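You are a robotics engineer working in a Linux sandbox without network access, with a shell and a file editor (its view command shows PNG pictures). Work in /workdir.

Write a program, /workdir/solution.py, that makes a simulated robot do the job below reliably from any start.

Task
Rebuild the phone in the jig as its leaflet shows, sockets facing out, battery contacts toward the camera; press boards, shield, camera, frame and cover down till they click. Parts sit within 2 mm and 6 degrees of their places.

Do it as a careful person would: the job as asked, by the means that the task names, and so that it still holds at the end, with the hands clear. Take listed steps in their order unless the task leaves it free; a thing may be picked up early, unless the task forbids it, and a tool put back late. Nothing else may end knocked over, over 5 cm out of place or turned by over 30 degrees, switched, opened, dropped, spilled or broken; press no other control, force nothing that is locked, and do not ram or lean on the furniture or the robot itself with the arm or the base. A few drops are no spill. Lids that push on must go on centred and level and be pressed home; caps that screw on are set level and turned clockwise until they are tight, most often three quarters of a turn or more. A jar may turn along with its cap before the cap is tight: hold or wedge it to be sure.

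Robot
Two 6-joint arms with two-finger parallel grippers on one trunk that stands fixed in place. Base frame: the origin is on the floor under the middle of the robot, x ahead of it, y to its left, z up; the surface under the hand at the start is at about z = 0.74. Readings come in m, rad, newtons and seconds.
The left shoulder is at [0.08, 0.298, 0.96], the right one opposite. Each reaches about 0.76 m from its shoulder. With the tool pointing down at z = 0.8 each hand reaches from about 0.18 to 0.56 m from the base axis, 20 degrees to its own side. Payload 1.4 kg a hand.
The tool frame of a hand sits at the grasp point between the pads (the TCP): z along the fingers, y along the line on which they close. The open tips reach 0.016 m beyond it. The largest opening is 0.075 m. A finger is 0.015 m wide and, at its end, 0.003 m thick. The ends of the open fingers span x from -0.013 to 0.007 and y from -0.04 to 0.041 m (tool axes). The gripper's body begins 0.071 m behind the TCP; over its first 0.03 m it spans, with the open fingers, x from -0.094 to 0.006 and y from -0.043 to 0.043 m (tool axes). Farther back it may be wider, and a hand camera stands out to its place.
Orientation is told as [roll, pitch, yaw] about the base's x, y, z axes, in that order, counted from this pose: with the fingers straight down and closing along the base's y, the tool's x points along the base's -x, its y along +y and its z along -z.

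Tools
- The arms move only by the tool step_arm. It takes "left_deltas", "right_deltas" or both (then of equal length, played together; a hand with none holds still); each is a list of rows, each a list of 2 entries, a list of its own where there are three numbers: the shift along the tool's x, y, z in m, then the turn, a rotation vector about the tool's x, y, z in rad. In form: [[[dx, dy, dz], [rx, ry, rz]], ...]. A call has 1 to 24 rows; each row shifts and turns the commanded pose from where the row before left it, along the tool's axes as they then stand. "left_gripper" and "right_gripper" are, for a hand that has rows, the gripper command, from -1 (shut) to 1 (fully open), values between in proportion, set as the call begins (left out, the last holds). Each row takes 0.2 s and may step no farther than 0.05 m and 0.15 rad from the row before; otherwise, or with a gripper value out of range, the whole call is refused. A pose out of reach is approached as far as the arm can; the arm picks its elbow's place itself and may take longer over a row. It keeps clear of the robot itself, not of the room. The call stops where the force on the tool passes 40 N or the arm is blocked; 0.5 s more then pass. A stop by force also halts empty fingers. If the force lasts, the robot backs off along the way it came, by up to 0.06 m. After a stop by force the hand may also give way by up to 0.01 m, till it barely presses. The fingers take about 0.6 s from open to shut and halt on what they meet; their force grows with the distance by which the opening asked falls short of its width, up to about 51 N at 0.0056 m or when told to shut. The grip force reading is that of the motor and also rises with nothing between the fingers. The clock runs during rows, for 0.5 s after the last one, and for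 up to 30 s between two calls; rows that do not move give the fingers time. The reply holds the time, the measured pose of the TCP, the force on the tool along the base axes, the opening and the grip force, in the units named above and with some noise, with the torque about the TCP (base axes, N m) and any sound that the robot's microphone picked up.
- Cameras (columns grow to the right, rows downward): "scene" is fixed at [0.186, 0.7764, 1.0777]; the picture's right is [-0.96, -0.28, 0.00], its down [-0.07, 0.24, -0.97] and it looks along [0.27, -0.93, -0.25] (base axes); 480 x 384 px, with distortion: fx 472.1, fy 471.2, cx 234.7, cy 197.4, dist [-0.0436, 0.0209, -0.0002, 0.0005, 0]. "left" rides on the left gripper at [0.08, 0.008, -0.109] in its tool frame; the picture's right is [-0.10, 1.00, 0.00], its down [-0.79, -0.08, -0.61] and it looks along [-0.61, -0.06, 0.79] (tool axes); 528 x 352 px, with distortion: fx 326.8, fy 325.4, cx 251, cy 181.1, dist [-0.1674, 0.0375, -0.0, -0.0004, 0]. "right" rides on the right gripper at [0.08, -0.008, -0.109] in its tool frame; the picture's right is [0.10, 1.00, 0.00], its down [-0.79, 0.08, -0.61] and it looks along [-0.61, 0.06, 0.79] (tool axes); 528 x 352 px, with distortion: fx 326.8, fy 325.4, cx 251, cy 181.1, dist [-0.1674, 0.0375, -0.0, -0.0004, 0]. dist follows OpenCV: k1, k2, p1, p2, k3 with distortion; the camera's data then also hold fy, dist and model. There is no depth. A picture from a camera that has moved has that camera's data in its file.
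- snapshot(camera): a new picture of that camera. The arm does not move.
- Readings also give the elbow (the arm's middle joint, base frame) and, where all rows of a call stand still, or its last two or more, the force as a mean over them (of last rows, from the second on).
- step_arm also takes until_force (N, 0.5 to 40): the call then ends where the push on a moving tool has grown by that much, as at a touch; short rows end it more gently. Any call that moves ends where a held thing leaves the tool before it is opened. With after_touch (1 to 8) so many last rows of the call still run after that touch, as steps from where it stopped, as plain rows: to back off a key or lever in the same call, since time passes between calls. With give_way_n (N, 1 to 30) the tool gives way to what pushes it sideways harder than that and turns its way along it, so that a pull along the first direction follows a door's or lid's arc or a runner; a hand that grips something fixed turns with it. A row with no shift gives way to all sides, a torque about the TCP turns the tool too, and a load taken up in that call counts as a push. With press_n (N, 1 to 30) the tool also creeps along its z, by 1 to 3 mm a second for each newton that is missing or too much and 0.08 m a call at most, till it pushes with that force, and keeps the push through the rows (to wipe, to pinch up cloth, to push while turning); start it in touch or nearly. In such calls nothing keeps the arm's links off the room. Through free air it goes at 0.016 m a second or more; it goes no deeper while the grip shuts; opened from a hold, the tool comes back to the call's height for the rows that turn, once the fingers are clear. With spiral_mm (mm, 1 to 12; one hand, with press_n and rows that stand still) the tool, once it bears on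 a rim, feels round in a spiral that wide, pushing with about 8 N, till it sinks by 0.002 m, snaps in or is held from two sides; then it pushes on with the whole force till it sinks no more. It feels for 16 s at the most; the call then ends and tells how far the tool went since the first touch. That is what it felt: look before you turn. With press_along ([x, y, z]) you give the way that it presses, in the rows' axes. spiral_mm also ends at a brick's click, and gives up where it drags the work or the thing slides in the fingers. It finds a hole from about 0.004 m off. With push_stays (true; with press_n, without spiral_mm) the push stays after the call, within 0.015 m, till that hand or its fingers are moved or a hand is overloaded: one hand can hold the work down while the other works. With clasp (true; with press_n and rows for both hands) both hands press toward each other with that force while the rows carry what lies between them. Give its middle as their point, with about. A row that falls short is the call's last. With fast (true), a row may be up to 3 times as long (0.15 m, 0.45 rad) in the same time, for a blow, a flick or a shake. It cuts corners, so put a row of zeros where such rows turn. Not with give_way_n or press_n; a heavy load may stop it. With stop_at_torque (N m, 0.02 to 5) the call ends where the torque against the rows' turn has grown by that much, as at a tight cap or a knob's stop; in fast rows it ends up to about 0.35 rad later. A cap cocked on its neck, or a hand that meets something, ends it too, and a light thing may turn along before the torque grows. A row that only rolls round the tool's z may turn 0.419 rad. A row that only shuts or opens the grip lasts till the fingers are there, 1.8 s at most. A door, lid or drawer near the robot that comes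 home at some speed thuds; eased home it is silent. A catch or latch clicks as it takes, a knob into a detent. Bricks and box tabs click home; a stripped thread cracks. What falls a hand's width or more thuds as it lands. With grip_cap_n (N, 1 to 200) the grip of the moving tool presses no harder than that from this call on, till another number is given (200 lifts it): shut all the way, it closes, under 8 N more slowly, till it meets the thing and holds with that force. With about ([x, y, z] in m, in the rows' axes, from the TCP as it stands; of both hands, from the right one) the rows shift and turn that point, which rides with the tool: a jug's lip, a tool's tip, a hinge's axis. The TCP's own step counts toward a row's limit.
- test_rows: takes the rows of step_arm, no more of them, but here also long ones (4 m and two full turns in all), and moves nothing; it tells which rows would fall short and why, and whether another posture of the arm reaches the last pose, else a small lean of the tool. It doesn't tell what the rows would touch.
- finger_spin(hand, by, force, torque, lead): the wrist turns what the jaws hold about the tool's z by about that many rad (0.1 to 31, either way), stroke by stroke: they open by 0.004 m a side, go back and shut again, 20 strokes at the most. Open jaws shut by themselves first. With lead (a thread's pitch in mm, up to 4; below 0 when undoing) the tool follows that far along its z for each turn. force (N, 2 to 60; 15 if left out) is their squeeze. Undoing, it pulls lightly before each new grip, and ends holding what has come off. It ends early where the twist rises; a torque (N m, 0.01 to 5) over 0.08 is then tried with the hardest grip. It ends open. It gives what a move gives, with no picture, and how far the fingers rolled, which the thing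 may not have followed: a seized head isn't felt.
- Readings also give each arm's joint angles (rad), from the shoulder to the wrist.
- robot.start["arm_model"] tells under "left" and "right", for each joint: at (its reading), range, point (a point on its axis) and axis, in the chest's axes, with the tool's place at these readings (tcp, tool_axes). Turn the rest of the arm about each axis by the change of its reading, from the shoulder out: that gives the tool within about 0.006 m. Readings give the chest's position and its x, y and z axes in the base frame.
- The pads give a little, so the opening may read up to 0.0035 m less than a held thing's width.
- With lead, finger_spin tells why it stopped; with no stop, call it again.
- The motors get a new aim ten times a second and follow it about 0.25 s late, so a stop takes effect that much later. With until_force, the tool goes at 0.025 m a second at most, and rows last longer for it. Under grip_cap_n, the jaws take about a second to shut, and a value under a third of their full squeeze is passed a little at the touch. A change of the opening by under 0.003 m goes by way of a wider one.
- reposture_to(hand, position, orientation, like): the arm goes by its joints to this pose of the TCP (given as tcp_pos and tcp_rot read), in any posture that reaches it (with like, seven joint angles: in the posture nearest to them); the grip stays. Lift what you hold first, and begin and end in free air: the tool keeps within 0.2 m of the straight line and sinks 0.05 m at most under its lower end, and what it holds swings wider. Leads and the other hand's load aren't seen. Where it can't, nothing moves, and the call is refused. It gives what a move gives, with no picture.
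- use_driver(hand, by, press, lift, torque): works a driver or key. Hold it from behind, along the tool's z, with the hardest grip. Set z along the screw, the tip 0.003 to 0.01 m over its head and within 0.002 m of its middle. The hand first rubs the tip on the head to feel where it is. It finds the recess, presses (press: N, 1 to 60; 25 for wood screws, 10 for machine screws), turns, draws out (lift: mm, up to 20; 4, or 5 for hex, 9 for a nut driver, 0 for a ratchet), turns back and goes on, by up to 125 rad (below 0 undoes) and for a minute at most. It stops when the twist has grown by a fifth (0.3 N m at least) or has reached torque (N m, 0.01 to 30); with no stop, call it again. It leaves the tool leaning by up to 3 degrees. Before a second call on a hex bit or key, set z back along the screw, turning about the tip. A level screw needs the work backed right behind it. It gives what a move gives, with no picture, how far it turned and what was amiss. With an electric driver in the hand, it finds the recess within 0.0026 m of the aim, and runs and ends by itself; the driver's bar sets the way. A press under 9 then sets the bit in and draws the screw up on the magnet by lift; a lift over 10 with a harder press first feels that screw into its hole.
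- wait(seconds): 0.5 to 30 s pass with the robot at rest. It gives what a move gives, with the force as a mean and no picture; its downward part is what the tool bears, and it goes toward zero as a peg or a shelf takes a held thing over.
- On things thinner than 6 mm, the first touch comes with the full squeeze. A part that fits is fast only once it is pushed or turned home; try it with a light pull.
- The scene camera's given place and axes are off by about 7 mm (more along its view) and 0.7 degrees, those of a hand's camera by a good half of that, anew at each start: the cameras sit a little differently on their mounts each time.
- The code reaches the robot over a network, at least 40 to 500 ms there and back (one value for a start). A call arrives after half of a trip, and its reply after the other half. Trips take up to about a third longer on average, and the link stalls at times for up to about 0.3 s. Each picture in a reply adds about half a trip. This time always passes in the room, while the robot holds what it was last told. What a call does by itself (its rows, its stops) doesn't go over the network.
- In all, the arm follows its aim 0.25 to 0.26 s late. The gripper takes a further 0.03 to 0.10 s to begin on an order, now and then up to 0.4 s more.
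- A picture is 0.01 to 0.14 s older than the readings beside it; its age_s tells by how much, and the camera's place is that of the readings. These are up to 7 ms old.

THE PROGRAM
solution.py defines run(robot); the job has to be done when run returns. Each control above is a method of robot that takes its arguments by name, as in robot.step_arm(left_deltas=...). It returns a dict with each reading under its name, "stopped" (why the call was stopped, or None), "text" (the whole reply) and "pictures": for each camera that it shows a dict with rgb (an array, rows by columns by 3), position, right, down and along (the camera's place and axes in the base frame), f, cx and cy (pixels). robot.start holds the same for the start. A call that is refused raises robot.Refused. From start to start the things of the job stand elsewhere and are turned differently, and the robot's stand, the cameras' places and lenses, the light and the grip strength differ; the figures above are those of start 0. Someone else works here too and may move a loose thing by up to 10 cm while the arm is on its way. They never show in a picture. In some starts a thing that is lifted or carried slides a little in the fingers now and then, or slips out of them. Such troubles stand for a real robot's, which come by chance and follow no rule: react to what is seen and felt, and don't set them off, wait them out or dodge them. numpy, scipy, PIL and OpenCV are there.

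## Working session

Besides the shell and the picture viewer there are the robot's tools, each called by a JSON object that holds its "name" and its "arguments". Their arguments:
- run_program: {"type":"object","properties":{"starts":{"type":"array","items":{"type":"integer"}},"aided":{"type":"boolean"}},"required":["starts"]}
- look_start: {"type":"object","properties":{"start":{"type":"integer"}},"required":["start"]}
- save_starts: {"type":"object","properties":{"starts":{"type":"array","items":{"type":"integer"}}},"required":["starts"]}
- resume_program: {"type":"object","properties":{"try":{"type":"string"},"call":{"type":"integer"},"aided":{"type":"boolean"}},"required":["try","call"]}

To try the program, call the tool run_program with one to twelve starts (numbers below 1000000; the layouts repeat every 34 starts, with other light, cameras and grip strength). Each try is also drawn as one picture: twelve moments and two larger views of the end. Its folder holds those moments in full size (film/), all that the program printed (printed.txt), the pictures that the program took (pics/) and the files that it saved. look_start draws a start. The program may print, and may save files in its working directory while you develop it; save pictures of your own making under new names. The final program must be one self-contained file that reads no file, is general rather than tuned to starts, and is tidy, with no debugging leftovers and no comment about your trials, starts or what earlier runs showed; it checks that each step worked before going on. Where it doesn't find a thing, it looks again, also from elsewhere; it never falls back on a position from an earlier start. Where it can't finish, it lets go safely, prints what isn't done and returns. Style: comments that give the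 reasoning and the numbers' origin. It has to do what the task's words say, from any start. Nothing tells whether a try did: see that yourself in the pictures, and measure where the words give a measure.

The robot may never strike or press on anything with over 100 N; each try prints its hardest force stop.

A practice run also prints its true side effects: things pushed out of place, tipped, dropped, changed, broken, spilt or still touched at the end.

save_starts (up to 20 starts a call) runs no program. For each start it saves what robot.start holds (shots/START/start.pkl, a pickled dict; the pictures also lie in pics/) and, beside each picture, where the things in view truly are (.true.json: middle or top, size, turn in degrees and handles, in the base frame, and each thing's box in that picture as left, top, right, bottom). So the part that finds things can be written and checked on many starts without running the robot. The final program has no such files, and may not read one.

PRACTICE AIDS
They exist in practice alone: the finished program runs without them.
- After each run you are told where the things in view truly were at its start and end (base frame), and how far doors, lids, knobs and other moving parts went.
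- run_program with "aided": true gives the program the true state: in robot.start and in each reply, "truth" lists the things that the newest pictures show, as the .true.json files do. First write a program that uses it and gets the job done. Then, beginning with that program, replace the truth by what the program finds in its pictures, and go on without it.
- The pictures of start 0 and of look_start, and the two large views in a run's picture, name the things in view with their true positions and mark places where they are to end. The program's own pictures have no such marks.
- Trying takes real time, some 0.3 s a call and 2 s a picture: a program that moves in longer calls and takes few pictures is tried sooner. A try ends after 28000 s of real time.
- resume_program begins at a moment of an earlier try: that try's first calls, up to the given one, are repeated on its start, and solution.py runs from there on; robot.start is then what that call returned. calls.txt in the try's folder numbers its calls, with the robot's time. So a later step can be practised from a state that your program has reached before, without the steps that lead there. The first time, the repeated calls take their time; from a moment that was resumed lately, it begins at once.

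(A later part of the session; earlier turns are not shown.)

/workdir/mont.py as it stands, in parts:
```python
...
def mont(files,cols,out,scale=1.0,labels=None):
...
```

{"name": "run_program", "arguments": {"starts": [184,190,193,194,196,197,198,199,200,201,202,203]}}

```text
start 184: the program ran to its end; ended at 1160 s after 675 calls; force stops 0; side effects: none; picture: runs/076_start184/film.png
truly, at the start (base frame, m): blue earphone socket middle [0.454, 0.184, 0.756], turned -62.0 degrees; round gold buzzer motor middle [0.499, 0.099, 0.756], turned -62.0 degrees; black ringer speaker middle [0.45, 0.094, 0.756], turned -62.0 degrees; slim black battery middle [0.407, -0.221, 0.757], turned 8.0 degrees; teal logic board middle [0.506, 0.201, 0.756], turned -62.0 degrees; silver shield cover middle [0.558, 0.138, 0.753], turned -62.0 degrees; square camera module middle [0.476, 0.142, 0.758], turned -62.0 degrees; green port board middle [0.42, 0.15, 0.756], turned -62.0 degrees; white middle frame middle [0.502, -0.161, 0.755], turned -82.0 degrees; red back cover middle [0.513, -0.253, 0.755], turned -82.0 degrees; white parts board middle [0.492, 0.141, 0.747], turned -62.0 degrees; cracked display middle [0.503, 0.353, 0.756], turned -90.0 degrees; black spares board middle [0.503, 0.353, 0.747], turned -90.0 degrees; grey parts board middle [0.482, -0.211, 0.749], turned -82.0 degrees; stripped grey chassis middle [0.573, -0.052, 0.767], turned -90.0 degrees; red scrap tray middle [0.628, 0.338, 0.75], turned -90.0 degrees
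truly, at the end (base frame, m): blue earphone socket middle [0.556, -0.046, 0.773], turned -168.0 degrees; round gold buzzer motor middle [0.622, -0.066, 0.771], turned -73.0 degrees; black ringer speaker middle [0.45, 0.094, 0.756], turned -62.0 degrees; slim black battery middle [0.407, -0.221, 0.757], turned 8.0 degrees; teal logic board middle [0.584, -0.05, 0.772], turned -89.0 degrees; silver shield cover middle [0.598, -0.039, 0.773], turned -86.0 degrees; square camera module middle [0.621, -0.049, 0.773], turned -88.0 degrees; green port board middle [0.42, 0.15, 0.756], turned -62.0 degrees; white middle frame middle [0.502, -0.161, 0.755], turned -82.0 degrees; red back cover middle [0.513, -0.253, 0.755], turned -82.0 degrees; cracked display middle [0.503, 0.353, 0.756], turned -90.0 degrees; black spares board middle [0.503, 0.353, 0.747], turned -90.0 degrees; grey parts board middle [0.482, -0.211, 0.749], turned -82.0 degrees; white parts board middle [0.492, 0.141, 0.747], turned -62.0 degrees
The logic board has clicked in.
The shield has clicked in.
The buzzer lies 0.6 mm and 6.6 degrees off its place.
The camera has clicked in.
The buzzer lies 0.2 mm and 6.9 degrees off its place.
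The buzzer lies 0.6 mm and 0.8 degrees off its place.
the earphone socket is not in its place
no good hold of the earphone socket
the earphone socket is not where it was
the earphone socket is not where it was
the earphone socket is not where it was
the earphone socket is not where it was
the earphone socket is not where it was
the earphone socket does not get into its place
Not in the phone: earphone socket, port board, speaker, frame, battery, cover

start 190: the program ran to its end; ended at 734 s after 664 calls; force stops 0; side effects: none; picture: runs/076_start190/film.png
truly, at the start (base frame, m): blue earphone socket middle [0.518, 0.094, 0.756], turned -94.0 degrees; black ringer speaker middle [0.466, 0.02, 0.756], turned -94.0 degrees; slim black battery middle [0.373, -0.304, 0.757], turned 4.0 degrees; teal logic board middle [0.571, 0.08, 0.756], turned -94.0 degrees; silver shield cover middle [0.581, -0.001, 0.753], turned -94.0 degrees; square camera module middle [0.515, 0.046, 0.758], turned -94.0 degrees; green port board middle [0.471, 0.084, 0.756], turned -94.0 degrees; white middle frame middle [0.472, -0.251, 0.755], turned -86.0 degrees; red back cover middle [0.477, -0.343, 0.755], turned -86.0 degrees; stripped grey chassis middle [0.523, -0.102, 0.767], turned -90.0 degrees; cracked display middle [0.453, 0.303, 0.756], turned -90.0 degrees; black spares board middle [0.453, 0.303, 0.747], turned -90.0 degrees; grey parts board middle [0.448, -0.298, 0.749], turned -86.0 degrees; white parts board middle [0.528, 0.037, 0.747], turned -94.0 degrees; red scrap tray middle [0.578, 0.288, 0.75], turned -90.0 degrees; white key mat middle [0.484, 0.438, 0.778], turned -90.0 degrees
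truly, at the end (base frame, m): blue earphone socket middle [0.569, -0.085, 0.77], turned -90.0 degrees; round gold buzzer motor middle [0.569, -0.119, 0.77], turned -83.0 degrees; black ringer speaker middle [0.475, -0.116, 0.77], turned -90.0 degrees; slim black battery middle [0.507, -0.097, 0.77], turned -90.0 degrees; teal logic board middle [0.532, -0.102, 0.77], turned -90.0 degrees; silver shield cover middle [0.546, -0.091, 0.771], turned -89.0 degrees; square camera module middle [0.569, -0.102, 0.771], turned -91.0 degrees; green port board middle [0.475, -0.091, 0.77], turned -89.0 degrees; white middle frame middle [0.523, -0.102, 0.77], turned -90.0 degrees; red back cover middle [0.523, -0.102, 0.773], turned -90.0 degrees; grey parts board middle [0.449, -0.298, 0.749], turned -86.0 degrees; red scrap tray middle [0.578, 0.288, 0.75], turned -90.0 degrees; stripped grey chassis middle [0.523, -0.102, 0.767], turned -90.0 degrees
The logic board has clicked in.
The shield has clicked in.
The buzzer lies 0.2 mm and 6.8 degrees off its place.
The camera has clicked in.
The buzzer lies 0.2 mm and 6.6 degrees off its place.
The buzzer lies 0.5 mm and 0.8 degrees off its place.
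The earphone socket lies 0.2 mm and 0.7 degrees off its place.
The port board has clicked in.
The speaker lies 0.3 mm and 0.2 degrees off its place.
The frame has clicked in.
The battery lies 0.5 mm and 0.8 degrees off its place.
The cover has clicked in.
The phone is rebuilt.

start 193: the program ran to its end; ended at 753 s after 712 calls; force stops 0; side effects: none; picture: runs/076_start193/film.png
truly, at the start (base frame, m): blue earphone socket middle [0.429, 0.221, 0.756], turned -84.0 degrees; round gold buzzer motor middle [0.438, 0.126, 0.756], turned -84.0 degrees; black ringer speaker middle [0.391, 0.139, 0.756], turned -84.0 degrees; slim black battery middle [0.437, -0.151, 0.757], turned -19.0 degrees; teal logic board middle [0.483, 0.217, 0.756], turned -84.0 degrees; silver shield cover middle [0.507, 0.139, 0.753], turned -84.0 degrees; square camera module middle [0.433, 0.174, 0.758], turned -84.0 degrees; green port board middle [0.384, 0.203, 0.756], turned -84.0 degrees; white middle frame middle [0.549, -0.141, 0.755], turned -109.0 degrees; red back cover middle [0.517, -0.228, 0.755], turned -109.0 degrees; white parts board middle [0.448, 0.167, 0.747], turned -84.0 degrees; cracked display middle [0.453, 0.403, 0.756], turned -90.0 degrees; grey parts board middle [0.508, -0.176, 0.749], turned -109.0 degrees; stripped grey chassis middle [0.523, -0.002, 0.767], turned -90.0 degrees; black spares board middle [0.453, 0.403, 0.747], turned -90.0 degrees
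truly, at the end (base frame, m): blue earphone socket middle [0.569, 0.015, 0.77], turned -90.0 degrees; round gold buzzer motor middle [0.569, -0.019, 0.77], turned -71.0 degrees; black ringer speaker middle [0.475, -0.017, 0.77], turned -90.0 degrees; slim black battery middle [0.507, 0.002, 0.77], turned -90.0 degrees; teal logic board middle [0.532, -0.002, 0.77], turned -90.0 degrees; silver shield cover middle [0.546, 0.009, 0.771], turned -90.0 degrees; green port board middle [0.475, 0.008, 0.77], turned -90.0 degrees; white middle frame middle [0.523, -0.002, 0.77], turned -90.0 degrees; red back cover middle [0.523, -0.002, 0.773], turned -90.0 degrees; black spares board middle [0.453, 0.403, 0.747], turned -90.0 degrees; white parts board middle [0.448, 0.167, 0.747], turned -84.0 degrees; grey parts board middle [0.508, -0.176, 0.749], turned -109.0 degrees; red scrap tray middle [0.578, 0.388, 0.75], turned -90.0 degrees
The logic board has clicked in.
The shield has clicked in.
Something has popped; pressing the logic board again.
Something has popped; pressing the shield again.
The buzzer lies 0.1 mm and 6.4 degrees off its place.
The camera has clicked in.
The buzzer lies 0.1 mm and 0.7 degrees off its place.
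The buzzer lies 0.5 mm and 0.7 degrees off its place.
The earphone socket lies 0.3 mm and 0.6 degrees off its place.
The port board has clicked in.
The speaker lies 0.1 mm and 0.2 degrees off its place.
The frame has clicked in.
The battery lies 1.0 mm and 1.5 degrees off its place.
The cover has clicked in.
The phone is rebuilt.

start 194: the program ran to its end; ended at 852 s after 637 calls; force stops 0; side effects: none; picture: runs/076_start194/film.png
truly, at the start (base frame, m): blue earphone socket middle [0.435, 0.295, 0.756], turned -79.0 degrees; round gold buzzer motor middle [0.453, 0.201, 0.756], turned -79.0 degrees; black ringer speaker middle [0.405, 0.21, 0.756], turned -79.0 degrees; slim black battery middle [0.317, -0.137, 0.757], turned 16.0 degrees; teal logic board middle [0.49, 0.296, 0.756], turned -79.0 degrees; silver shield cover middle [0.521, 0.22, 0.753], turned -79.0 degrees; square camera module middle [0.444, 0.248, 0.758], turned -79.0 degrees; green port board middle [0.393, 0.273, 0.756], turned -79.0 degrees; white middle frame middle [0.404, -0.065, 0.755], turned -74.0 degrees; red back cover middle [0.427, -0.154, 0.755], turned -74.0 degrees; grey parts board middle [0.39, -0.116, 0.749], turned -74.0 degrees; white parts board middle [0.46, 0.243, 0.747], turned -79.0 degrees; cracked display middle [0.453, 0.453, 0.756], turned -90.0 degrees; stripped grey chassis middle [0.523, 0.048, 0.767], turned -90.0 degrees; black spares board middle [0.453, 0.453, 0.747], turned -90.0 degrees; red scrap tray middle [0.578, 0.438, 0.75], turned -90.0 degrees
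truly, at the end (base frame, m): black ringer speaker middle [0.474, 0.034, 0.77], turned -90.0 degrees; slim black battery middle [0.507, 0.053, 0.77], turned -90.0 degrees; teal logic board middle [0.532, 0.048, 0.77], turned -90.0 degrees; square camera module middle [0.569, 0.048, 0.771], turned -89.0 degrees; white middle frame middle [0.523, 0.048, 0.77], turned -90.0 degrees; red back cover middle [0.523, 0.048, 0.773], turned -90.0 degrees; cracked display middle [0.453, 0.453, 0.756], turned -90.0 degrees; white parts board middle [0.46, 0.243, 0.747], turned -79.0 degrees; black spares board middle [0.453, 0.453, 0.747], turned -90.0 degrees; grey parts board middle [0.39, -0.116, 0.749], turned -74.0 degrees; red scrap tray middle [0.578, 0.438, 0.75], turned -90.0 degrees
The logic board has clicked in.
The shield has clicked in.
The buzzer lies 0.1 mm and 6.5 degrees off its place.
The camera has clicked in.
The buzzer lies 0.2 mm and 6.5 degrees off its place.
The buzzer lies 0.5 mm and 0.6 degrees off its place.
The earphone socket lies 0.1 mm and 0.5 degrees off its place.
The port board has clicked in.
The speaker lies 0.3 mm and 0.4 degrees off its place.
The frame has clicked in.
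The battery lies 0.2 mm and 1.8 degrees off its place.
The cover has clicked in.
The phone is rebuilt.

start 196: the program ran to its end; ended at 1618 s after 1424 calls; force stops 0; side effects: none; picture: runs/076_start196/film.png
truly, at the start (base frame, m): blue earphone socket middle [0.526, 0.243, 0.756], turned -83.0 degrees; round gold buzzer motor middle [0.538, 0.148, 0.756], turned -83.0 degrees; black ringer speaker middle [0.49, 0.16, 0.756], turned -83.0 degrees; slim black battery middle [0.439, -0.22, 0.757], turned 17.0 degrees; teal logic board middle [0.58, 0.24, 0.756], turned -83.0 degrees; silver shield cover middle [0.607, 0.163, 0.753], turned -83.0 degrees; square camera module middle [0.532, 0.196, 0.758], turned -83.0 degrees; green port board middle [0.482, 0.224, 0.756], turned -83.0 degrees; white middle frame middle [0.523, -0.145, 0.755], turned -73.0 degrees; red back cover middle [0.549, -0.234, 0.755], turned -73.0 degrees; cracked display middle [0.503, 0.403, 0.756], turned -90.0 degrees; black spares board middle [0.503, 0.403, 0.747], turned -90.0 degrees; white parts board middle [0.547, 0.189, 0.747], turned -83.0 degrees; white key mat middle [0.534, 0.538, 0.778], turned -90.0 degrees; red scrap tray middle [0.628, 0.388, 0.75], turned -90.0 degrees; grey parts board middle [0.511, -0.197, 0.749], turned -73.0 degrees
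truly, at the end (base frame, m): teal logic board middle [0.583, 0.002, 0.772], turned -84.0 degrees; white middle frame middle [0.574, 0.001, 0.771], turned -85.0 degrees; red back cover middle [0.574, 0.001, 0.774], turned -85.0 degrees; black spares board middle [0.503, 0.403, 0.747], turned -90.0 degrees; grey parts board middle [0.511, -0.197, 0.749], turned -73.0 degrees; white parts board middle [0.547, 0.189, 0.747], turned -83.0 degrees
The logic board has clicked in.
The shield has clicked in.
The buzzer lies 0.2 mm and 6.4 degrees off its place.
The camera has clicked in.
The buzzer lies 0.3 mm and 6.5 degrees off its place.
The buzzer lies 0.6 mm and 0.3 degrees off its place.
the earphone socket does not go in
the earphone socket is not in its place
The earphone socket lies 1.3 mm and 1.1 degrees off its place.
the port board does not go in
The port board has clicked in.
The speaker lies 0.4 mm and 0.3 degrees off its place.
the frame is not in its place
the frame is not in its place
the frame is not in its place
the frame is not in its place
The frame has clicked in.
The battery lies 0.6 mm and 1.3 degrees off its place.
The cover has clicked in.
The phone is rebuilt.

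start 197: the program ran to its end; ended at 982 s after 753 calls; force stops 0; side effects: none; picture: runs/076_start197/film.png
truly, at the start (base frame, m): blue earphone socket middle [0.486, 0.204, 0.756], turned -79.0 degrees; round gold buzzer motor middle [0.504, 0.109, 0.756], turned -79.0 degrees; black ringer speaker middle [0.456, 0.118, 0.756], turned -79.0 degrees; slim black battery middle [0.42, -0.23, 0.757], turned -12.0 degrees; teal logic board middle [0.541, 0.204, 0.756], turned -79.0 degrees; silver shield cover middle [0.572, 0.128, 0.753], turned -79.0 degrees; square camera module middle [0.495, 0.156, 0.758], turned -79.0 degrees; green port board middle [0.444, 0.181, 0.756], turned -79.0 degrees; white middle frame middle [0.531, -0.207, 0.755], turned -102.0 degrees; red back cover middle [0.51, -0.296, 0.755], turned -102.0 degrees; grey parts board middle [0.495, -0.246, 0.749], turned -102.0 degrees; stripped grey chassis middle [0.573, -0.052, 0.767], turned -90.0 degrees; white key mat middle [0.534, 0.488, 0.778], turned -90.0 degrees; cracked display middle [0.503, 0.353, 0.756], turned -90.0 degrees; orange front cover middle [0.558, 0.488, 0.776], turned -90.0 degrees; white parts board middle [0.511, 0.151, 0.747], turned -79.0 degrees
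truly, at the end (base frame, m): round gold buzzer motor middle [0.62, -0.069, 0.77], turned -92.0 degrees; slim black battery middle [0.558, -0.047, 0.77], turned -90.0 degrees; teal logic board middle [0.582, -0.052, 0.77], turned -89.0 degrees; silver shield cover middle [0.597, -0.041, 0.771], turned -87.0 degrees; square camera module middle [0.619, -0.052, 0.771], turned -90.0 degrees; green port board middle [0.525, -0.041, 0.77], turned -90.0 degrees; white middle frame middle [0.573, -0.052, 0.77], turned -90.0 degrees; red back cover middle [0.573, -0.052, 0.773], turned -90.0 degrees; black spares board middle [0.503, 0.353, 0.747], turned -90.0 degrees; grey parts board middle [0.495, -0.246, 0.749], turned -102.0 degrees; white key mat middle [0.534, 0.488, 0.778], turned -90.0 degrees; orange front cover middle [0.558, 0.488, 0.776], turned -90.0 degrees; white parts board middle [0.511, 0.151, 0.747], turned -79.0 degrees; green keypad phone body middle [0.558, 0.488, 0.771], turned -90.0 degrees; new display middle [0.582, 0.488, 0.776], turned -90.0 degrees
The logic board has clicked in.
Something has popped; pressing the logic board again.
The shield has clicked in.
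The buzzer lies 0.3 mm and 6.5 degrees off its place.
The camera has clicked in.
The buzzer lies 0.3 mm and 6.5 degrees off its place.
The earphone socket lies 0.1 mm and 0.2 degrees off its place.
The port board has clicked in.
The speaker lies 0.5 mm and 0.2 degrees off its place.
The frame has clicked in.
The battery lies 0.4 mm and 1.7 degrees off its place.
The cover has clicked in.
The phone is rebuilt.

start 198: the program ran to its end; ended at 971 s after 874 calls; force stops 0; side effects: none; picture: runs/076_start198/film.png
truly, at the start (base frame, m): blue earphone socket middle [0.523, 0.104, 0.756], turned -86.0 degrees; round gold buzzer motor middle [0.53, 0.008, 0.756], turned -86.0 degrees; black ringer speaker middle [0.483, 0.022, 0.756], turned -86.0 degrees; slim black battery middle [0.432, -0.299, 0.757], turned 17.0 degrees; teal logic board middle [0.577, 0.098, 0.756], turned -86.0 degrees; silver shield cover middle [0.599, 0.019, 0.753], turned -86.0 degrees; square camera module middle [0.526, 0.056, 0.758], turned -86.0 degrees; green port board middle [0.478, 0.086, 0.756], turned -86.0 degrees; white middle frame middle [0.517, -0.225, 0.755], turned -73.0 degrees; red back cover middle [0.542, -0.314, 0.755], turned -73.0 degrees; grey parts board middle [0.505, -0.277, 0.749], turned -73.0 degrees; cracked display middle [0.453, 0.303, 0.756], turned -90.0 degrees; black spares board middle [0.453, 0.303, 0.747], turned -90.0 degrees; white parts board middle [0.541, 0.049, 0.747], turned -86.0 degrees; stripped grey chassis middle [0.523, -0.102, 0.767], turned -90.0 degrees
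truly, at the end (base frame, m): blue earphone socket middle [0.57, -0.084, 0.77], turned -90.0 degrees; round gold buzzer motor middle [0.57, -0.119, 0.77], turned -77.0 degrees; black ringer speaker middle [0.476, -0.116, 0.77], turned -90.0 degrees; teal logic board middle [0.532, -0.102, 0.77], turned -90.0 degrees; square camera module middle [0.569, -0.102, 0.771], turned -89.0 degrees; green port board middle [0.475, -0.091, 0.77], turned -90.0 degrees; white middle frame middle [0.524, -0.102, 0.771], turned -90.0 degrees; red back cover middle [0.524, -0.102, 0.774], turned -90.0 degrees; cracked display middle [0.453, 0.303, 0.756], turned -90.0 degrees; black spares board middle [0.453, 0.303, 0.747], turned -90.0 degrees; white key mat middle [0.484, 0.438, 0.778], turned -90.0 degrees; orange front cover middle [0.508, 0.438, 0.776], turned -90.0 degrees; green keypad phone body middle [0.508, 0.438, 0.771], turned -90.0 degrees; grey parts board middle [0.505, -0.277, 0.749], turned -73.0 degrees; steel display retainer middle [0.529, 0.438, 0.777], turned -90.0 degrees; new display middle [0.532, 0.438, 0.776], turned -90.0 degrees
The logic board has clicked in.
The shield has clicked in.
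no good hold of the buzzer
The buzzer lies 0.3 mm and 0.1 degrees off its place.
The camera has clicked in.
The buzzer lies 0.2 mm and 0.6 degrees off its place.
The buzzer lies 0.5 mm and 0.6 degrees off its place.
The earphone socket lies 0.5 mm and 0.6 degrees off its place.
The port board has clicked in.
The speaker lies 0.4 mm and 0.4 degrees off its place.
The frame has clicked in.
Something has popped; pressing the camera again.
Something has popped; pressing the frame again.
The battery lies 1.0 mm and 0.4 degrees off its place.
Something has popped; pressing the camera again.
Something has popped; pressing the frame again.
The cover has clicked in.
Something has popped; pressing the cover again.
A part has popped and has not clicked in again.

start 199: the program ran to its end; ended at 615 s after 530 calls; force stops 1, the hardest at 40 N; side effects: none; picture: runs/076_start199/film.png
truly, at the start (base frame, m): blue earphone socket middle [0.502, 0.258, 0.756], turned -61.0 degrees; round gold buzzer motor middle [0.548, 0.174, 0.756], turned -61.0 degrees; black ringer speaker middle [0.499, 0.167, 0.756], turned -61.0 degrees; slim black battery middle [0.514, -0.13, 0.757], turned 17.0 degrees; teal logic board middle [0.553, 0.275, 0.756], turned -61.0 degrees; silver shield cover middle [0.606, 0.212, 0.753], turned -61.0 degrees; square camera module middle [0.525, 0.216, 0.758], turned -61.0 degrees; green port board middle [0.468, 0.223, 0.756], turned -61.0 degrees; white middle frame middle [0.6, -0.056, 0.755], turned -73.0 degrees; red back cover middle [0.624, -0.145, 0.755], turned -73.0 degrees; white parts board middle [0.541, 0.215, 0.747], turned -61.0 degrees; cracked display middle [0.503, 0.453, 0.756], turned -90.0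 degrees; black spares board middle [0.503, 0.453, 0.747], turned -90.0 degrees; stripped grey chassis middle [0.573, 0.048, 0.767], turned -90.0 degrees; red scrap tray middle [0.628, 0.438, 0.75], turned -90.0 degrees
truly, at the end (base frame, m): blue earphone socket middle [0.498, 0.271, 0.75], turned 145.0 degrees; round gold buzzer motor middle [0.558, 0.184, 0.756], turned -60.0 degrees; black ringer speaker middle [0.509, 0.177, 0.756], turned -60.0 degrees; slim black battery middle [0.514, -0.13, 0.757], turned 17.0 degrees; teal logic board middle [0.582, 0.048, 0.77], turned -90.0 degrees; silver shield cover middle [0.553, 0.054, 0.769], turned -90.0 degrees; square camera module middle [0.534, 0.226, 0.758], turned -60.0 degrees; green port board middle [0.478, 0.232, 0.756], turned -60.0 degrees; white middle frame middle [0.6, -0.056, 0.755], turned -73.0 degrees; red back cover middle [0.624, -0.145, 0.755], turned -73.0 degrees; white parts board middle [0.551, 0.226, 0.747], turned -60.0 degrees
The logic board has clicked in.
the shield is not where it was
the shield is not where it was
the shield is not where it was
the shield is not where it was
the shield is not where it was
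the fingers do not come to rest at the shield
the white board has been moved
stopped in row 1 (left hand): the force on the tool passed its limit at 40 N (the readings are from after the stop); the commanded pose is now the measured one
the shield does not get into its place
Not in the phone: shield, buzzer, camera, earphone socket, port board, speaker, frame, battery, cover

start 200: the program ran to its end; ended at 905 s after 726 calls; force stops 0; side effects: none; picture: runs/076_start200/film.png
truly, at the start (base frame, m): blue earphone socket middle [0.441, 0.316, 0.756], turned -103.0 degrees; round gold buzzer motor middle [0.419, 0.222, 0.756], turned -103.0 degrees; black ringer speaker middle [0.378, 0.25, 0.756], turned -103.0 degrees; slim black battery middle [0.412, -0.088, 0.757], turned 18.0 degrees; teal logic board middle [0.491, 0.294, 0.756], turned -103.0 degrees; silver shield cover middle [0.488, 0.212, 0.753], turned -103.0 degrees; square camera module middle [0.43, 0.269, 0.758], turned -103.0 degrees; green port board middle [0.393, 0.313, 0.756], turned -103.0 degrees; white middle frame middle [0.495, -0.012, 0.755], turned -72.0 degrees; red back cover middle [0.522, -0.1, 0.755], turned -72.0 degrees; white parts board middle [0.442, 0.258, 0.747], turned -103.0 degrees; grey parts board middle [0.484, -0.064, 0.749], turned -72.0 degrees; stripped grey chassis middle [0.573, 0.098, 0.767], turned -90.0 degrees; cracked display middle [0.503, 0.503, 0.756], turned -90.0 degrees; black spares board middle [0.503, 0.503, 0.747], turned -90.0 degrees
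truly, at the end (base frame, m): black ringer speaker middle [0.525, 0.084, 0.77], turned -90.0 degrees; slim black battery middle [0.558, 0.102, 0.77], turned -90.0 degrees; teal logic board middle [0.582, 0.098, 0.77], turned -90.0 degrees; square camera module middle [0.619, 0.098, 0.771], turned -89.0 degrees; white middle frame middle [0.573, 0.098, 0.77], turned -90.0 degrees; red back cover middle [0.573, 0.098, 0.773], turned -90.0 degrees; white parts board middle [0.442, 0.258, 0.747], turned -103.0 degrees; cracked display middle [0.503, 0.503, 0.756], turned -90.0 degrees; black spares board middle [0.503, 0.503, 0.747], turned -90.0 degrees
The logic board has clicked in.
The shield has clicked in.
The buzzer lies 0.2 mm and 0.5 degrees off its place.
The camera has clicked in.
The buzzer lies 0.1 mm and 6.6 degrees off its place.
The buzzer lies 0.6 mm and 0.6 degrees off its place.
The earphone socket lies 0.1 mm and 0.8 degrees off its place.
The port board has clicked in.
The speaker lies 0.3 mm and 0.3 degrees off its place.
The frame has clicked in.
The battery lies 0.1 mm and 1.4 degrees off its place.
The cover has clicked in.
The phone is rebuilt.

start 201: the program ran to its end; ended at 702 s after 671 calls; force stops 0; side effects: none; picture: runs/076_start201/film.png
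truly, at the start (base frame, m): blue earphone socket middle [0.396, 0.14, 0.756], turned -84.0 degrees; round gold buzzer motor middle [0.406, 0.045, 0.756], turned -84.0 degrees; black ringer speaker middle [0.358, 0.058, 0.756], turned -84.0 degrees; slim black battery middle [0.441, -0.261, 0.757], turned 17.0 degrees; teal logic board middle [0.45, 0.136, 0.756], turned -84.0 degrees; silver shield cover middle [0.475, 0.058, 0.753], turned -84.0 degrees; square camera module middle [0.401, 0.092, 0.758], turned -84.0 degrees; green port board middle [0.352, 0.121, 0.756], turned -84.0 degrees; white middle frame middle [0.526, -0.187, 0.755], turned -73.0 degrees; red back cover middle [0.551, -0.275, 0.755], turned -73.0 degrees; white parts board middle [0.416, 0.086, 0.747], turned -84.0 degrees; cracked display middle [0.453, 0.353, 0.756], turned -90.0 degrees; stripped grey chassis middle [0.523, -0.052, 0.767], turned -90.0 degrees; black spares board middle [0.453, 0.353, 0.747], turned -90.0 degrees; grey parts board middle [0.514, -0.239, 0.749], turned -73.0 degrees; red scrap tray middle [0.578, 0.338, 0.75], turned -90.0 degrees
truly, at the end (base frame, m): blue earphone socket middle [0.569, -0.034, 0.77], turned -90.0 degrees; round gold buzzer motor middle [0.569, -0.069, 0.77], turned -90.0 degrees; teal logic board middle [0.532, -0.052, 0.77], turned -90.0 degrees; silver shield cover middle [0.546, -0.041, 0.771], turned -90.0 degrees; square camera module middle [0.569, -0.052, 0.771], turned -91.0 degrees; white middle frame middle [0.523, -0.052, 0.77], turned -90.0 degrees; red back cover middle [0.523, -0.052, 0.773], turned -90.0 degrees; cracked display middle [0.453, 0.353, 0.756], turned -90.0 degrees; black spares board middle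 [0.453, 0.353, 0.747], turned -90.0 degrees; orange front cover middle [0.508, 0.488, 0.776], turned -90.0 degrees; grey parts board middle [0.514, -0.239, 0.749], turned -73.0 degrees; white parts board middle [0.416, 0.086, 0.747], turned -84.0 degrees; red scrap tray middle [0.578, 0.338, 0.75], turned -90.0 degrees
The logic board has clicked in.
The shield has clicked in.
The buzzer lies 0.2 mm and 0.4 degrees off its place.
The camera has clicked in.
The buzzer lies 0.2 mm and 0.5 degrees off its place.
The buzzer lies 0.5 mm and 0.7 degrees off its place.
The earphone socket lies 0.3 mm and 0.1 degrees off its place.
The port board has clicked in.
The speaker lies 0.4 mm and 0.2 degrees off its place.
The frame has clicked in.
The battery lies 0.7 mm and 1.0 degrees off its place.
The cover has clicked in.
The phone is rebuilt.

start 202: the program ran to its end; ended at 938 s after 736 calls; force stops 0; side effects: none; picture: runs/076_start202/film.png
truly, at the start (base frame, m): blue earphone socket middle [0.474, 0.345, 0.756], turned -100.0 degrees; round gold buzzer motor middle [0.457, 0.251, 0.756], turned -100.0 degrees; black ringer speaker middle [0.415, 0.276, 0.756], turned -100.0 degrees; slim black battery middle [0.389, -0.057, 0.757], turned -9.0 degrees; teal logic board middle [0.525, 0.326, 0.756], turned -100.0 degrees; silver shield cover middle [0.527, 0.245, 0.753], turned -100.0 degrees; square camera module middle [0.466, 0.298, 0.758], turned -100.0 degrees; green port board middle [0.426, 0.339, 0.756], turned -100.0 degrees; white middle frame middle [0.498, -0.028, 0.755], turned -99.0 degrees; red back cover middle [0.482, -0.118, 0.755], turned -99.0 degrees; white parts board middle [0.478, 0.288, 0.747], turned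 -100.0 degrees; cracked display middle [0.503, 0.503, 0.756], turned -90.0 degrees; black spares board middle [0.503, 0.503, 0.747], turned -90.0 degrees; white key mat middle [0.534, 0.638, 0.778], turned -90.0 degrees; grey parts board middle [0.464, -0.069, 0.749], turned -99.0 degrees; red scrap tray middle [0.628, 0.488, 0.75], turned -90.0 degrees
truly, at the end (base frame, m): square camera module middle [0.619, 0.098, 0.771], turned -88.0 degrees; white middle frame middle [0.573, 0.098, 0.77], turned -90.0 degrees; red back cover middle [0.573, 0.098, 0.773], turned -90.0 degrees; white parts board middle [0.478, 0.288, 0.747], turned -100.0 degrees; cracked display middle [0.503, 0.503, 0.756], turned -90.0 degrees; black spares board middle [0.503, 0.503, 0.747], turned -90.0 degrees; grey parts board middle [0.464, -0.069, 0.749], turned -99.0 degrees
The logic board has clicked in.
The shield has clicked in.
The shield has popped out.
The shield has clicked in.
The buzzer lies 0.3 mm and 6.5 degrees off its place.
The camera has clicked in.
The buzzer lies 0.2 mm and 6.3 degrees off its place.
The buzzer lies 0.6 mm and 0.3 degrees off its place.
The earphone socket lies 0.4 mm and 0.5 degrees off its place.
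The port board has clicked in.
The speaker lies 0.3 mm and 0.6 degrees off its place.
The frame has clicked in.
The battery lies 0.3 mm and 1.0 degrees off its place.
The cover has clicked in.
The phone is rebuilt.

start 203: the program ran to its end; ended at 864 s after 734 calls; force stops 0; side effects: none; picture: runs/076_start203/film.png
truly, at the start (base frame, m): blue earphone socket middle [0.484, 0.147, 0.756], turned -98.0 degrees; round gold buzzer motor middle [0.471, 0.052, 0.756], turned -98.0 degrees; black ringer speaker middle [0.428, 0.076, 0.756], turned -98.0 degrees; slim black battery middle [0.351, -0.185, 0.757], turned -15.0 degrees; teal logic board middle [0.536, 0.13, 0.756], turned -98.0 degrees; silver shield cover middle [0.541, 0.048, 0.753], turned -98.0 degrees; square camera module middle [0.478, 0.1, 0.758], turned -98.0 degrees; green port board middle [0.437, 0.139, 0.756], turned -98.0 degrees; white middle frame middle [0.462, -0.167, 0.755], turned -105.0 degrees; red back cover middle [0.436, -0.255, 0.755], turned -105.0 degrees; grey parts board middle [0.424, -0.205, 0.749], turned -105.0 degrees; stripped grey chassis middle [0.523, -0.052, 0.767], turned -90.0 degrees; cracked display middle [0.453, 0.353, 0.756], turned -90.0 degrees; white parts board middle [0.491, 0.09, 0.747], turned -98.0 degrees; black spares board middle [0.453, 0.353, 0.747], turned -90.0 degrees; red scrap tray middle [0.578, 0.338, 0.75], turned -90.0 degrees
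truly, at the end (base frame, m): blue earphone socket middle [0.569, -0.035, 0.77], turned -90.0 degrees; round gold buzzer motor middle [0.569, -0.069, 0.77], turned -64.0 degrees; slim black battery middle [0.507, -0.047, 0.77], turned -90.0 degrees; teal logic board middle [0.532, -0.052, 0.77], turned -90.0 degrees; silver shield cover middle [0.546, -0.041, 0.771], turned -87.0 degrees; square camera module middle [0.569, -0.052, 0.771], turned -88.0 degrees; green port board middle [0.475, -0.041, 0.77], turned -90.0 degrees; white middle frame middle [0.523, -0.052, 0.77], turned -90.0 degrees; red back cover middle [0.523, -0.052, 0.773], turned -90.0 degrees; cracked display middle [0.453, 0.353, 0.756], turned -90.0 degrees; black spares board middle [0.453, 0.353, 0.747], turned -90.0 degrees; grey parts board middle [0.424, -0.205, 0.749], turned -105.0 degrees; red scrap tray middle [0.578, 0.338, 0.75], turned -90.0 degrees; white parts board middle [0.491, 0.09, 0.747], turned -98.0 degrees
The logic board has clicked in.
The shield has clicked in.
no good hold of the buzzer
the buzzer is not where it was
The buzzer lies 0.1 mm and 0.5 degrees off its place.
The camera has clicked in.
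The buzzer lies 0.2 mm and 0.2 degrees off its place.
The buzzer lies 0.1 mm and 0.0 degrees off its place.
The earphone socket lies 0.4 mm and 0.2 degrees off its place.
The port board has clicked in.
The speaker lies 0.3 mm and 0.5 degrees off its place.
The frame has clicked in.
The battery lies 0.5 mm and 1.1 degrees off its place.
The cover has clicked in.
The phone is rebuilt.
```

```bash
cd /workdir; for s in 184 196 198 199; do ls runs/076_start$s/pics/*.png | wc -l; ls runs/076_start$s/pics/*.png | sed 's/.*\///; s/.png//; s/_left/l/; s/_right/r/' | tr '\n' ' '; echo; done; cat runs/076_start199/pics/010_left.json 2>/dev/null | head -30; cat mont.py
```

```text
171
000l 000r 000_scene 004l 008r 013l 015l 017l 023l 025l 027l 034l 037l 044l 048l 051l 054l 066l 068l 071l 075l 086l 088l 090l 097l 101l 103l 112l 124l 137l 141l 143l 155l 167l 175l 178l 180l 192l 201l 212l 214l 218r 221r 224r 228r 230r 237r 239r 244r 253r 257r 264r 270r 278r 280r 282r 286r 298r 308r 311r 316r 320r 323r 330r 338r 340r 342r 345r 347r 351r 356r 358r 365r 369r 371r 378r 389r 391r 393r 400r 403r 409r 415r 421r 428r 434r 440r 446r 448r 451r 458r 464r 470r 476r 477r 478r 487r 489r 491r 493r 495r 497r 501l 505l 516l 518l 525l 535l 537l 541l 543l 552r 556r 559r 561r 568r 573r 576r 578r 586r 588r 590r 594r 598r 599r 605r 607r 609r 612r 615l 618r 622r 623r 626r 629r 633r 634r 640r 642r 644r 647r 649r 652l 656l 657l 665r 667r 669r 671r 675l 678r 680r 683l 687r 690l 693r 695r 697r 700r 702r 704r 706r 709l 713r 715r 718l 721r 725l 728r 730r 732r 
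339
000l 000r 000_scene 004l 008r 013l 017l 028l 030l 032l 040l 042l 044l 050l 053l 061l 063l 065l 076l 079l 081l 083l 087l 091l 099l 1000l 1005l 1012l 1014l 1016l 1019r 1022r 1026r 1028r 102l 1034r 1037r 1039r 1054r 1061r 1068r 1075r 1085r 1092r 1094r 1096r 1098r 109l 1101l 1104r 1107r 1111r 1113r 1120r 1124r 1126r 1129r 1136r 113l 1143r 1152r 1159r 115l 1161r 1163r 1165r 1167r 1170r 1174r 1178r 1180r 1186r 1190r 1192r 1202r 1209r 1218r 1225r 1227r 1229r 122l 1232r 1234r 1236r 1241r 1244r 1246r 1252r 1256r 1264r 1279r 1286r 1296r 1303r 1305r 1307r 1309r 130l 1311r 1313r 1316r 1318r 1336r 1338r 133l 1340r 1343r 1346r 1350r 135l 1360r 1363r 1367r 1369r 1374r 1377r 137l 1382r 1388r 1391r 1398r 1400r 1402r 1405r 1407r 1411r 1414r 1419r 141l 1421r 1426r 1429r 1431r 1433r 1444r 1451r 1460r 1468r 146l 1483r 1485r 1487r 1489r 148l 151l 155l 167l 170l 172l 174l 178l 185l 191l 203l 212l 214l 219l 221l 223l 229l 238l 245l 247l 250l 252l 254l 259l 265l 268l 273l 276l 278l 290l 295l 297l 307l 309l 311l 313l 317l 319l 321l 324l 326l 328l 332l 339l 344l 346l 352l 354l 358l 360l 362l 369l 371l 374l 377l 387l 389l 392l 394l 397l 401l 403l 405l 410l 417l 419l 421l 428l 430l 432l 439l 441l 444l 451l 457l 463l 469l 475l 476l 477l 483l 485l 487l 494l 496l 498l 506l 508l 510l 517l 523l 529l 531l 533l 542l 547l 549l 551l 563l 566l 568l 575l 581l 583l 589l 595l 597l 599l 607l 609l 611l 618l 620l 626l 631l 638l 644l 646l 652l 658l 660l 661l 669l 672l 674l 676l 679l 681l 683l 686r 689r 692l 696l 700l 702l 708l 712l 716l 722l 728l 734l 740l 746l 753l 759l 765l 771l 777l 783l 785l 791l 797l 804l 809l 816l 821l 825l 827l 833l 839l 842l 843l 850l 856l 862l 866l 868l 874l 878l 890l 893l 895l 897l 899l 906l 917l 919l 922l 924l 931l 934l 936l 939l 944l 947l 953l 964l 966l 968l 970l 973l 981l 986l 988l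 994l 997l 
177
000l 000r 000_scene 003l 008r 011r 014r 020r 025r 030r 032r 041r 044r 048r 054r 061r 066r 078r 080r 083r 086r 093r 095r 102r 107r 114r 124r 129r 138r 140r 143r 151r 156r 169r 172r 174r 178r 190r 202r 204r 211r 214r 226r 230r 234r 236r 242r 246r 250r 257r 263r 272r 274r 276r 283r 287r 289r 295r 300r 303r 315r 317r 319r 321r 323r 328r 331r 333r 339r 344r 349r 355r 365r 367r 369r 373r 377r 384r 386r 392r 398r 405r 407r 409r 414r 420r 422r 429r 436r 439r 445r 454r 456r 458r 463r 466r 468r 475r 479r 484r 490r 496r 503r 509r 515r 521r 527r 533r 540r 546r 550r 552r 560r 562r 565r 570r 577r 588r 590r 593r 597r 600r 602r 608r 612r 615r 626r 634r 643r 650r 652r 654r 660r 666r 678r 680r 682r 687r 691r 700r 712r 719r 733r 740r 751r 755r 757r 764r 768r 776r 782r 784r 790r 792r 794r 798r 800r 812r 817r 820r 830r 838r 846r 848r 853r 856r 859r 865r 872r 881r 890r 895r 906r 908r 910r 914r 917r 
131
000l 000r 000_scene 003l 006l 010l 023l 035l 048l 060l 073l 075l 077l 085l 089l 097l 107l 110l 112l 113l 116l 119l 123l 135l 148l 150l 152l 154l 156l 159l 162l 165l 168l 171l 174l 177l 179l 182l 187l 188l 195l 197l 200l 202l 204l 206l 208l 210l 213l 216l 219l 221l 223l 225l 227l 229l 232l 235l 238l 247l 258l 261l 263l 275l 287l 289l 291l 299l 301l 303l 315l 318l 320l 328l 332l 334l 336l 345l 348l 350l 358l 360l 362l 364l 366l 368l 372l 374l 380l 382l 393l 395l 397l 409l 412l 414l 426l 437l 439l 441l 443l 445l 447l 455l 457l 459l 463l 465l 467l 469l 478l 480l 482l 489l 491l 493l 499l 501l 503l 510l 517l 521l 523l 529l 531l 538l 549l 556l 558l 567l 569l 
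{"position": [0.46, 0.2138, 0.8239], "right": [-0.462, 0.8855, -0.0506], "down": [0.246, 0.1827, 0.9519], "along": [0.8522, 0.4273, -0.3022], "f": 326.8, "cx": 251.0, "cy": 181.1, "fy": 325.4, "dist": [-0.1674, 0.0375, -0.0, -0.0004, 0], "model": "radial", "age_s": 0.036}import sys,cv2,numpy as np
def mont(files,cols,out,scale=1.0,labels=None):
    ims=[cv2.imread(f) if isinstance(f,str) else f for f in files]
    ims=[cv2.resize(i,None,fx=scale,fy=scale,interpolation=cv2.INTER_CUBIC if scale>1 else cv2.INTER_AREA) if scale!=1 else i for i in ims]
    h=max(i.shape[0] for i in ims); w=max(i.shape[1] for i in ims)
    rows=(len(ims)+cols-1)//cols
    M=np.zeros((rows*h,cols*w,3),np.uint8)
    for k,i in enumerate(ims):
        r,c=divmod(k,cols); M[r*h:r*h+i.shape[0],c*w:c*w+i.shape[1]]=i
        l=labels[k] if labels else (files[k].split('/')[-1] if isinstance(files[k],str) else str(k))
        cv2.putText(M,str(l),(c*w+3,r*h+14),0,0.45,(0,255,255),1)
    cv2.imwrite(out,M)
if __name__=='__main__':
    mont(sys.argv[4:],int(sys.argv[2]),sys.argv[1],float(sys.argv[3]))
```

```bash
cd /workdir; cat > pv.py <<'E'
"""pv.py run cols scale crop(x0,y0,x1,y1|-) n n n"""
import sys,glob,cv2,numpy as np
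from mont import mont
run,cols,sc,crop=sys.argv[1:5]; ims=[]
for n in sys.argv[5:]:
    im=cv2.imread([f for f in glob.glob(f'runs/{run}/pics/{int(n):03d}_*.png')][0])[::-1,::-1]
    if crop!='-': x0,y0,x1,y1=map(int,crop.split(',')); im=im[y0:y1,x0:x1]
    ims.append((255*(im/255)**0.65).astype(np.uint8))
mont(ims,int(cols),'v/m.png',float(sc),sys.argv[5:])
E
python3 pv.py 076_start184 4 1.2 130,60,430,300 389 391 400 403 409 415 421 428 434 440 446 458 470 478 487 489; cp v/m.png v/m1.png;  python3 pv.py 076_start199 4 1.0 90,40,450,330 75 77 85 89 97 107 110 112 113 116 119 123; cp v/m.png v/m2.png
```

```text
(no output)
```

View /workdir/v/m1.png

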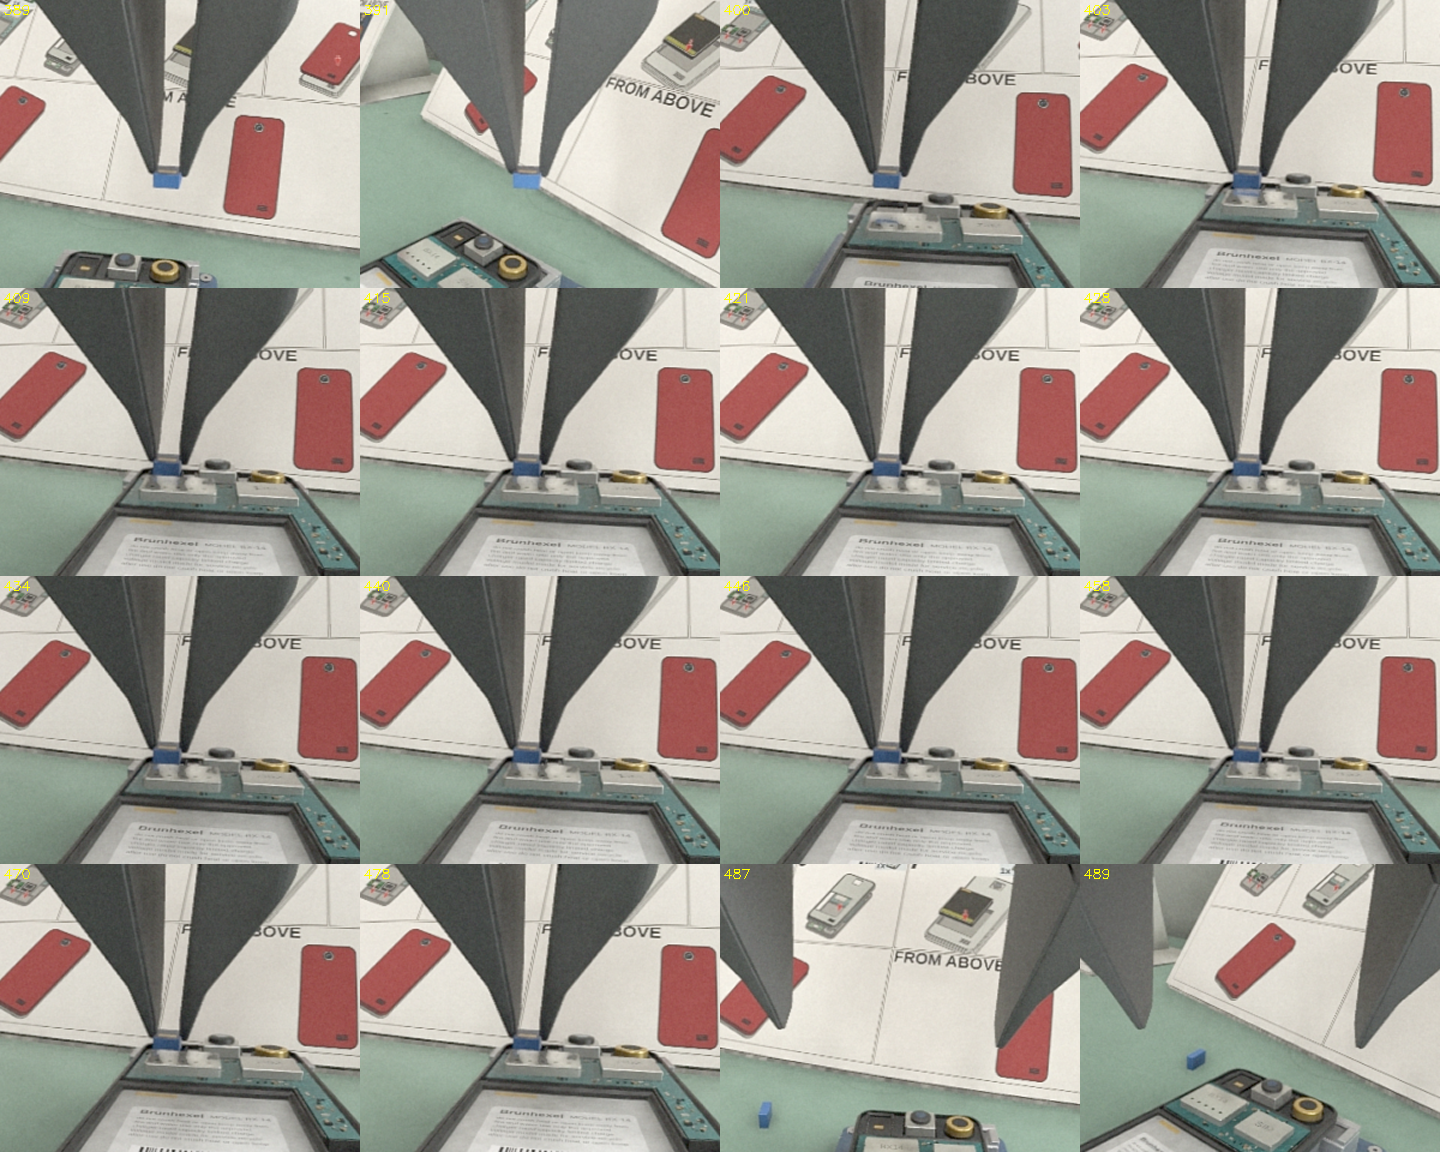

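View /workdir/v/m2.png

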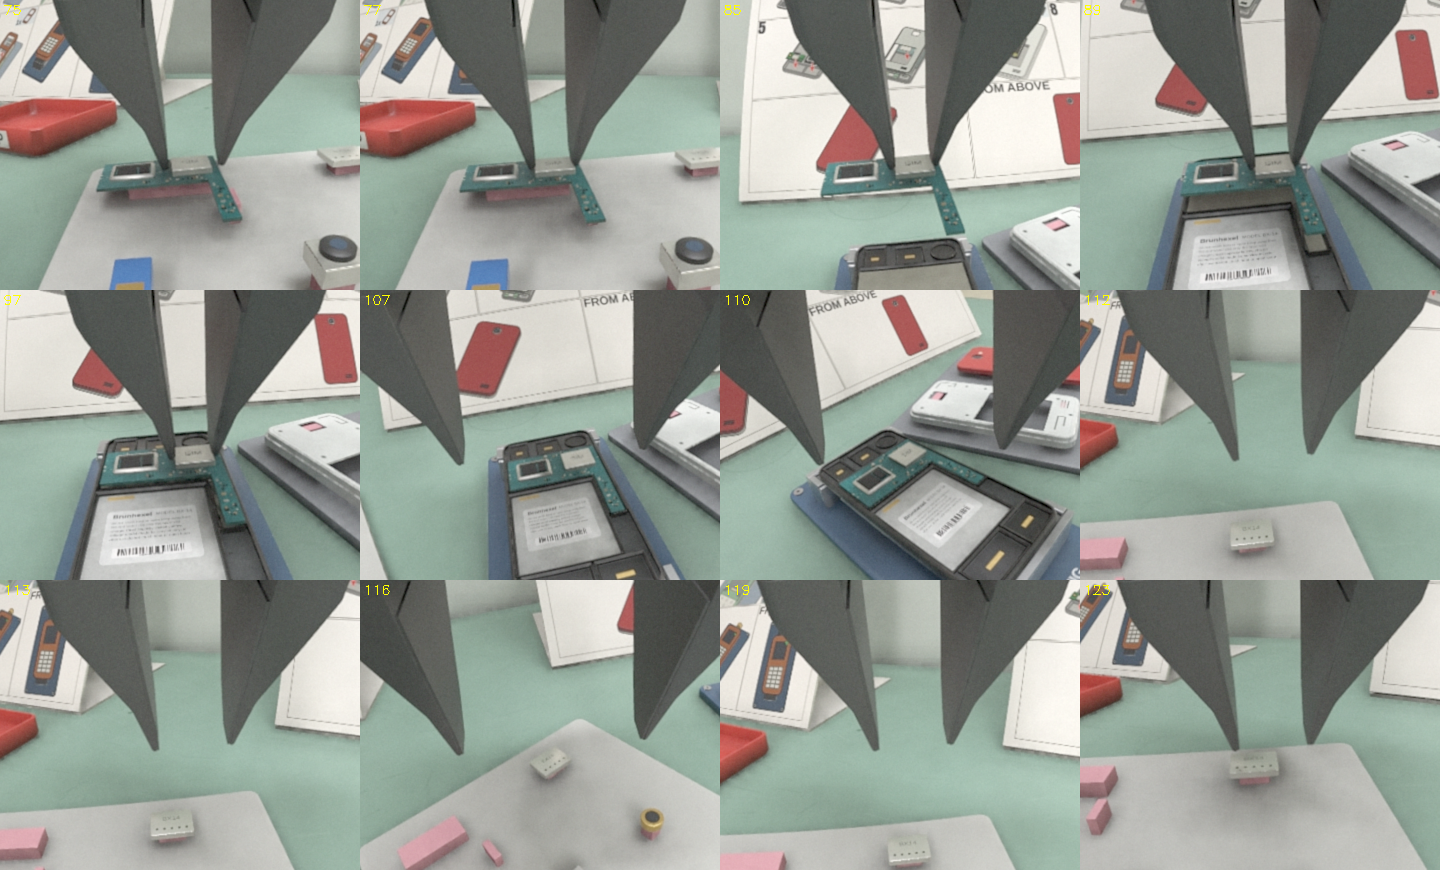

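```bash
cd /workdir; python3 pv.py 076_start196 6 0.8 130,60,430,330 360 371 389 394 403 417 432 444 451 469 477 485 487 496 498 510 531 533 549 551 568 583 599 609 611 620 646 661 669 672; cp v/m.png v/m1.png;  python3 pv.py 076_start198 5 0.95 130,60,430,330 78 80 83 86 93 95 102 107 114 124 129 138 140 143 151 156 169 172 174 178; cp v/m.png v/m2.png
```

```text
(no output)
```

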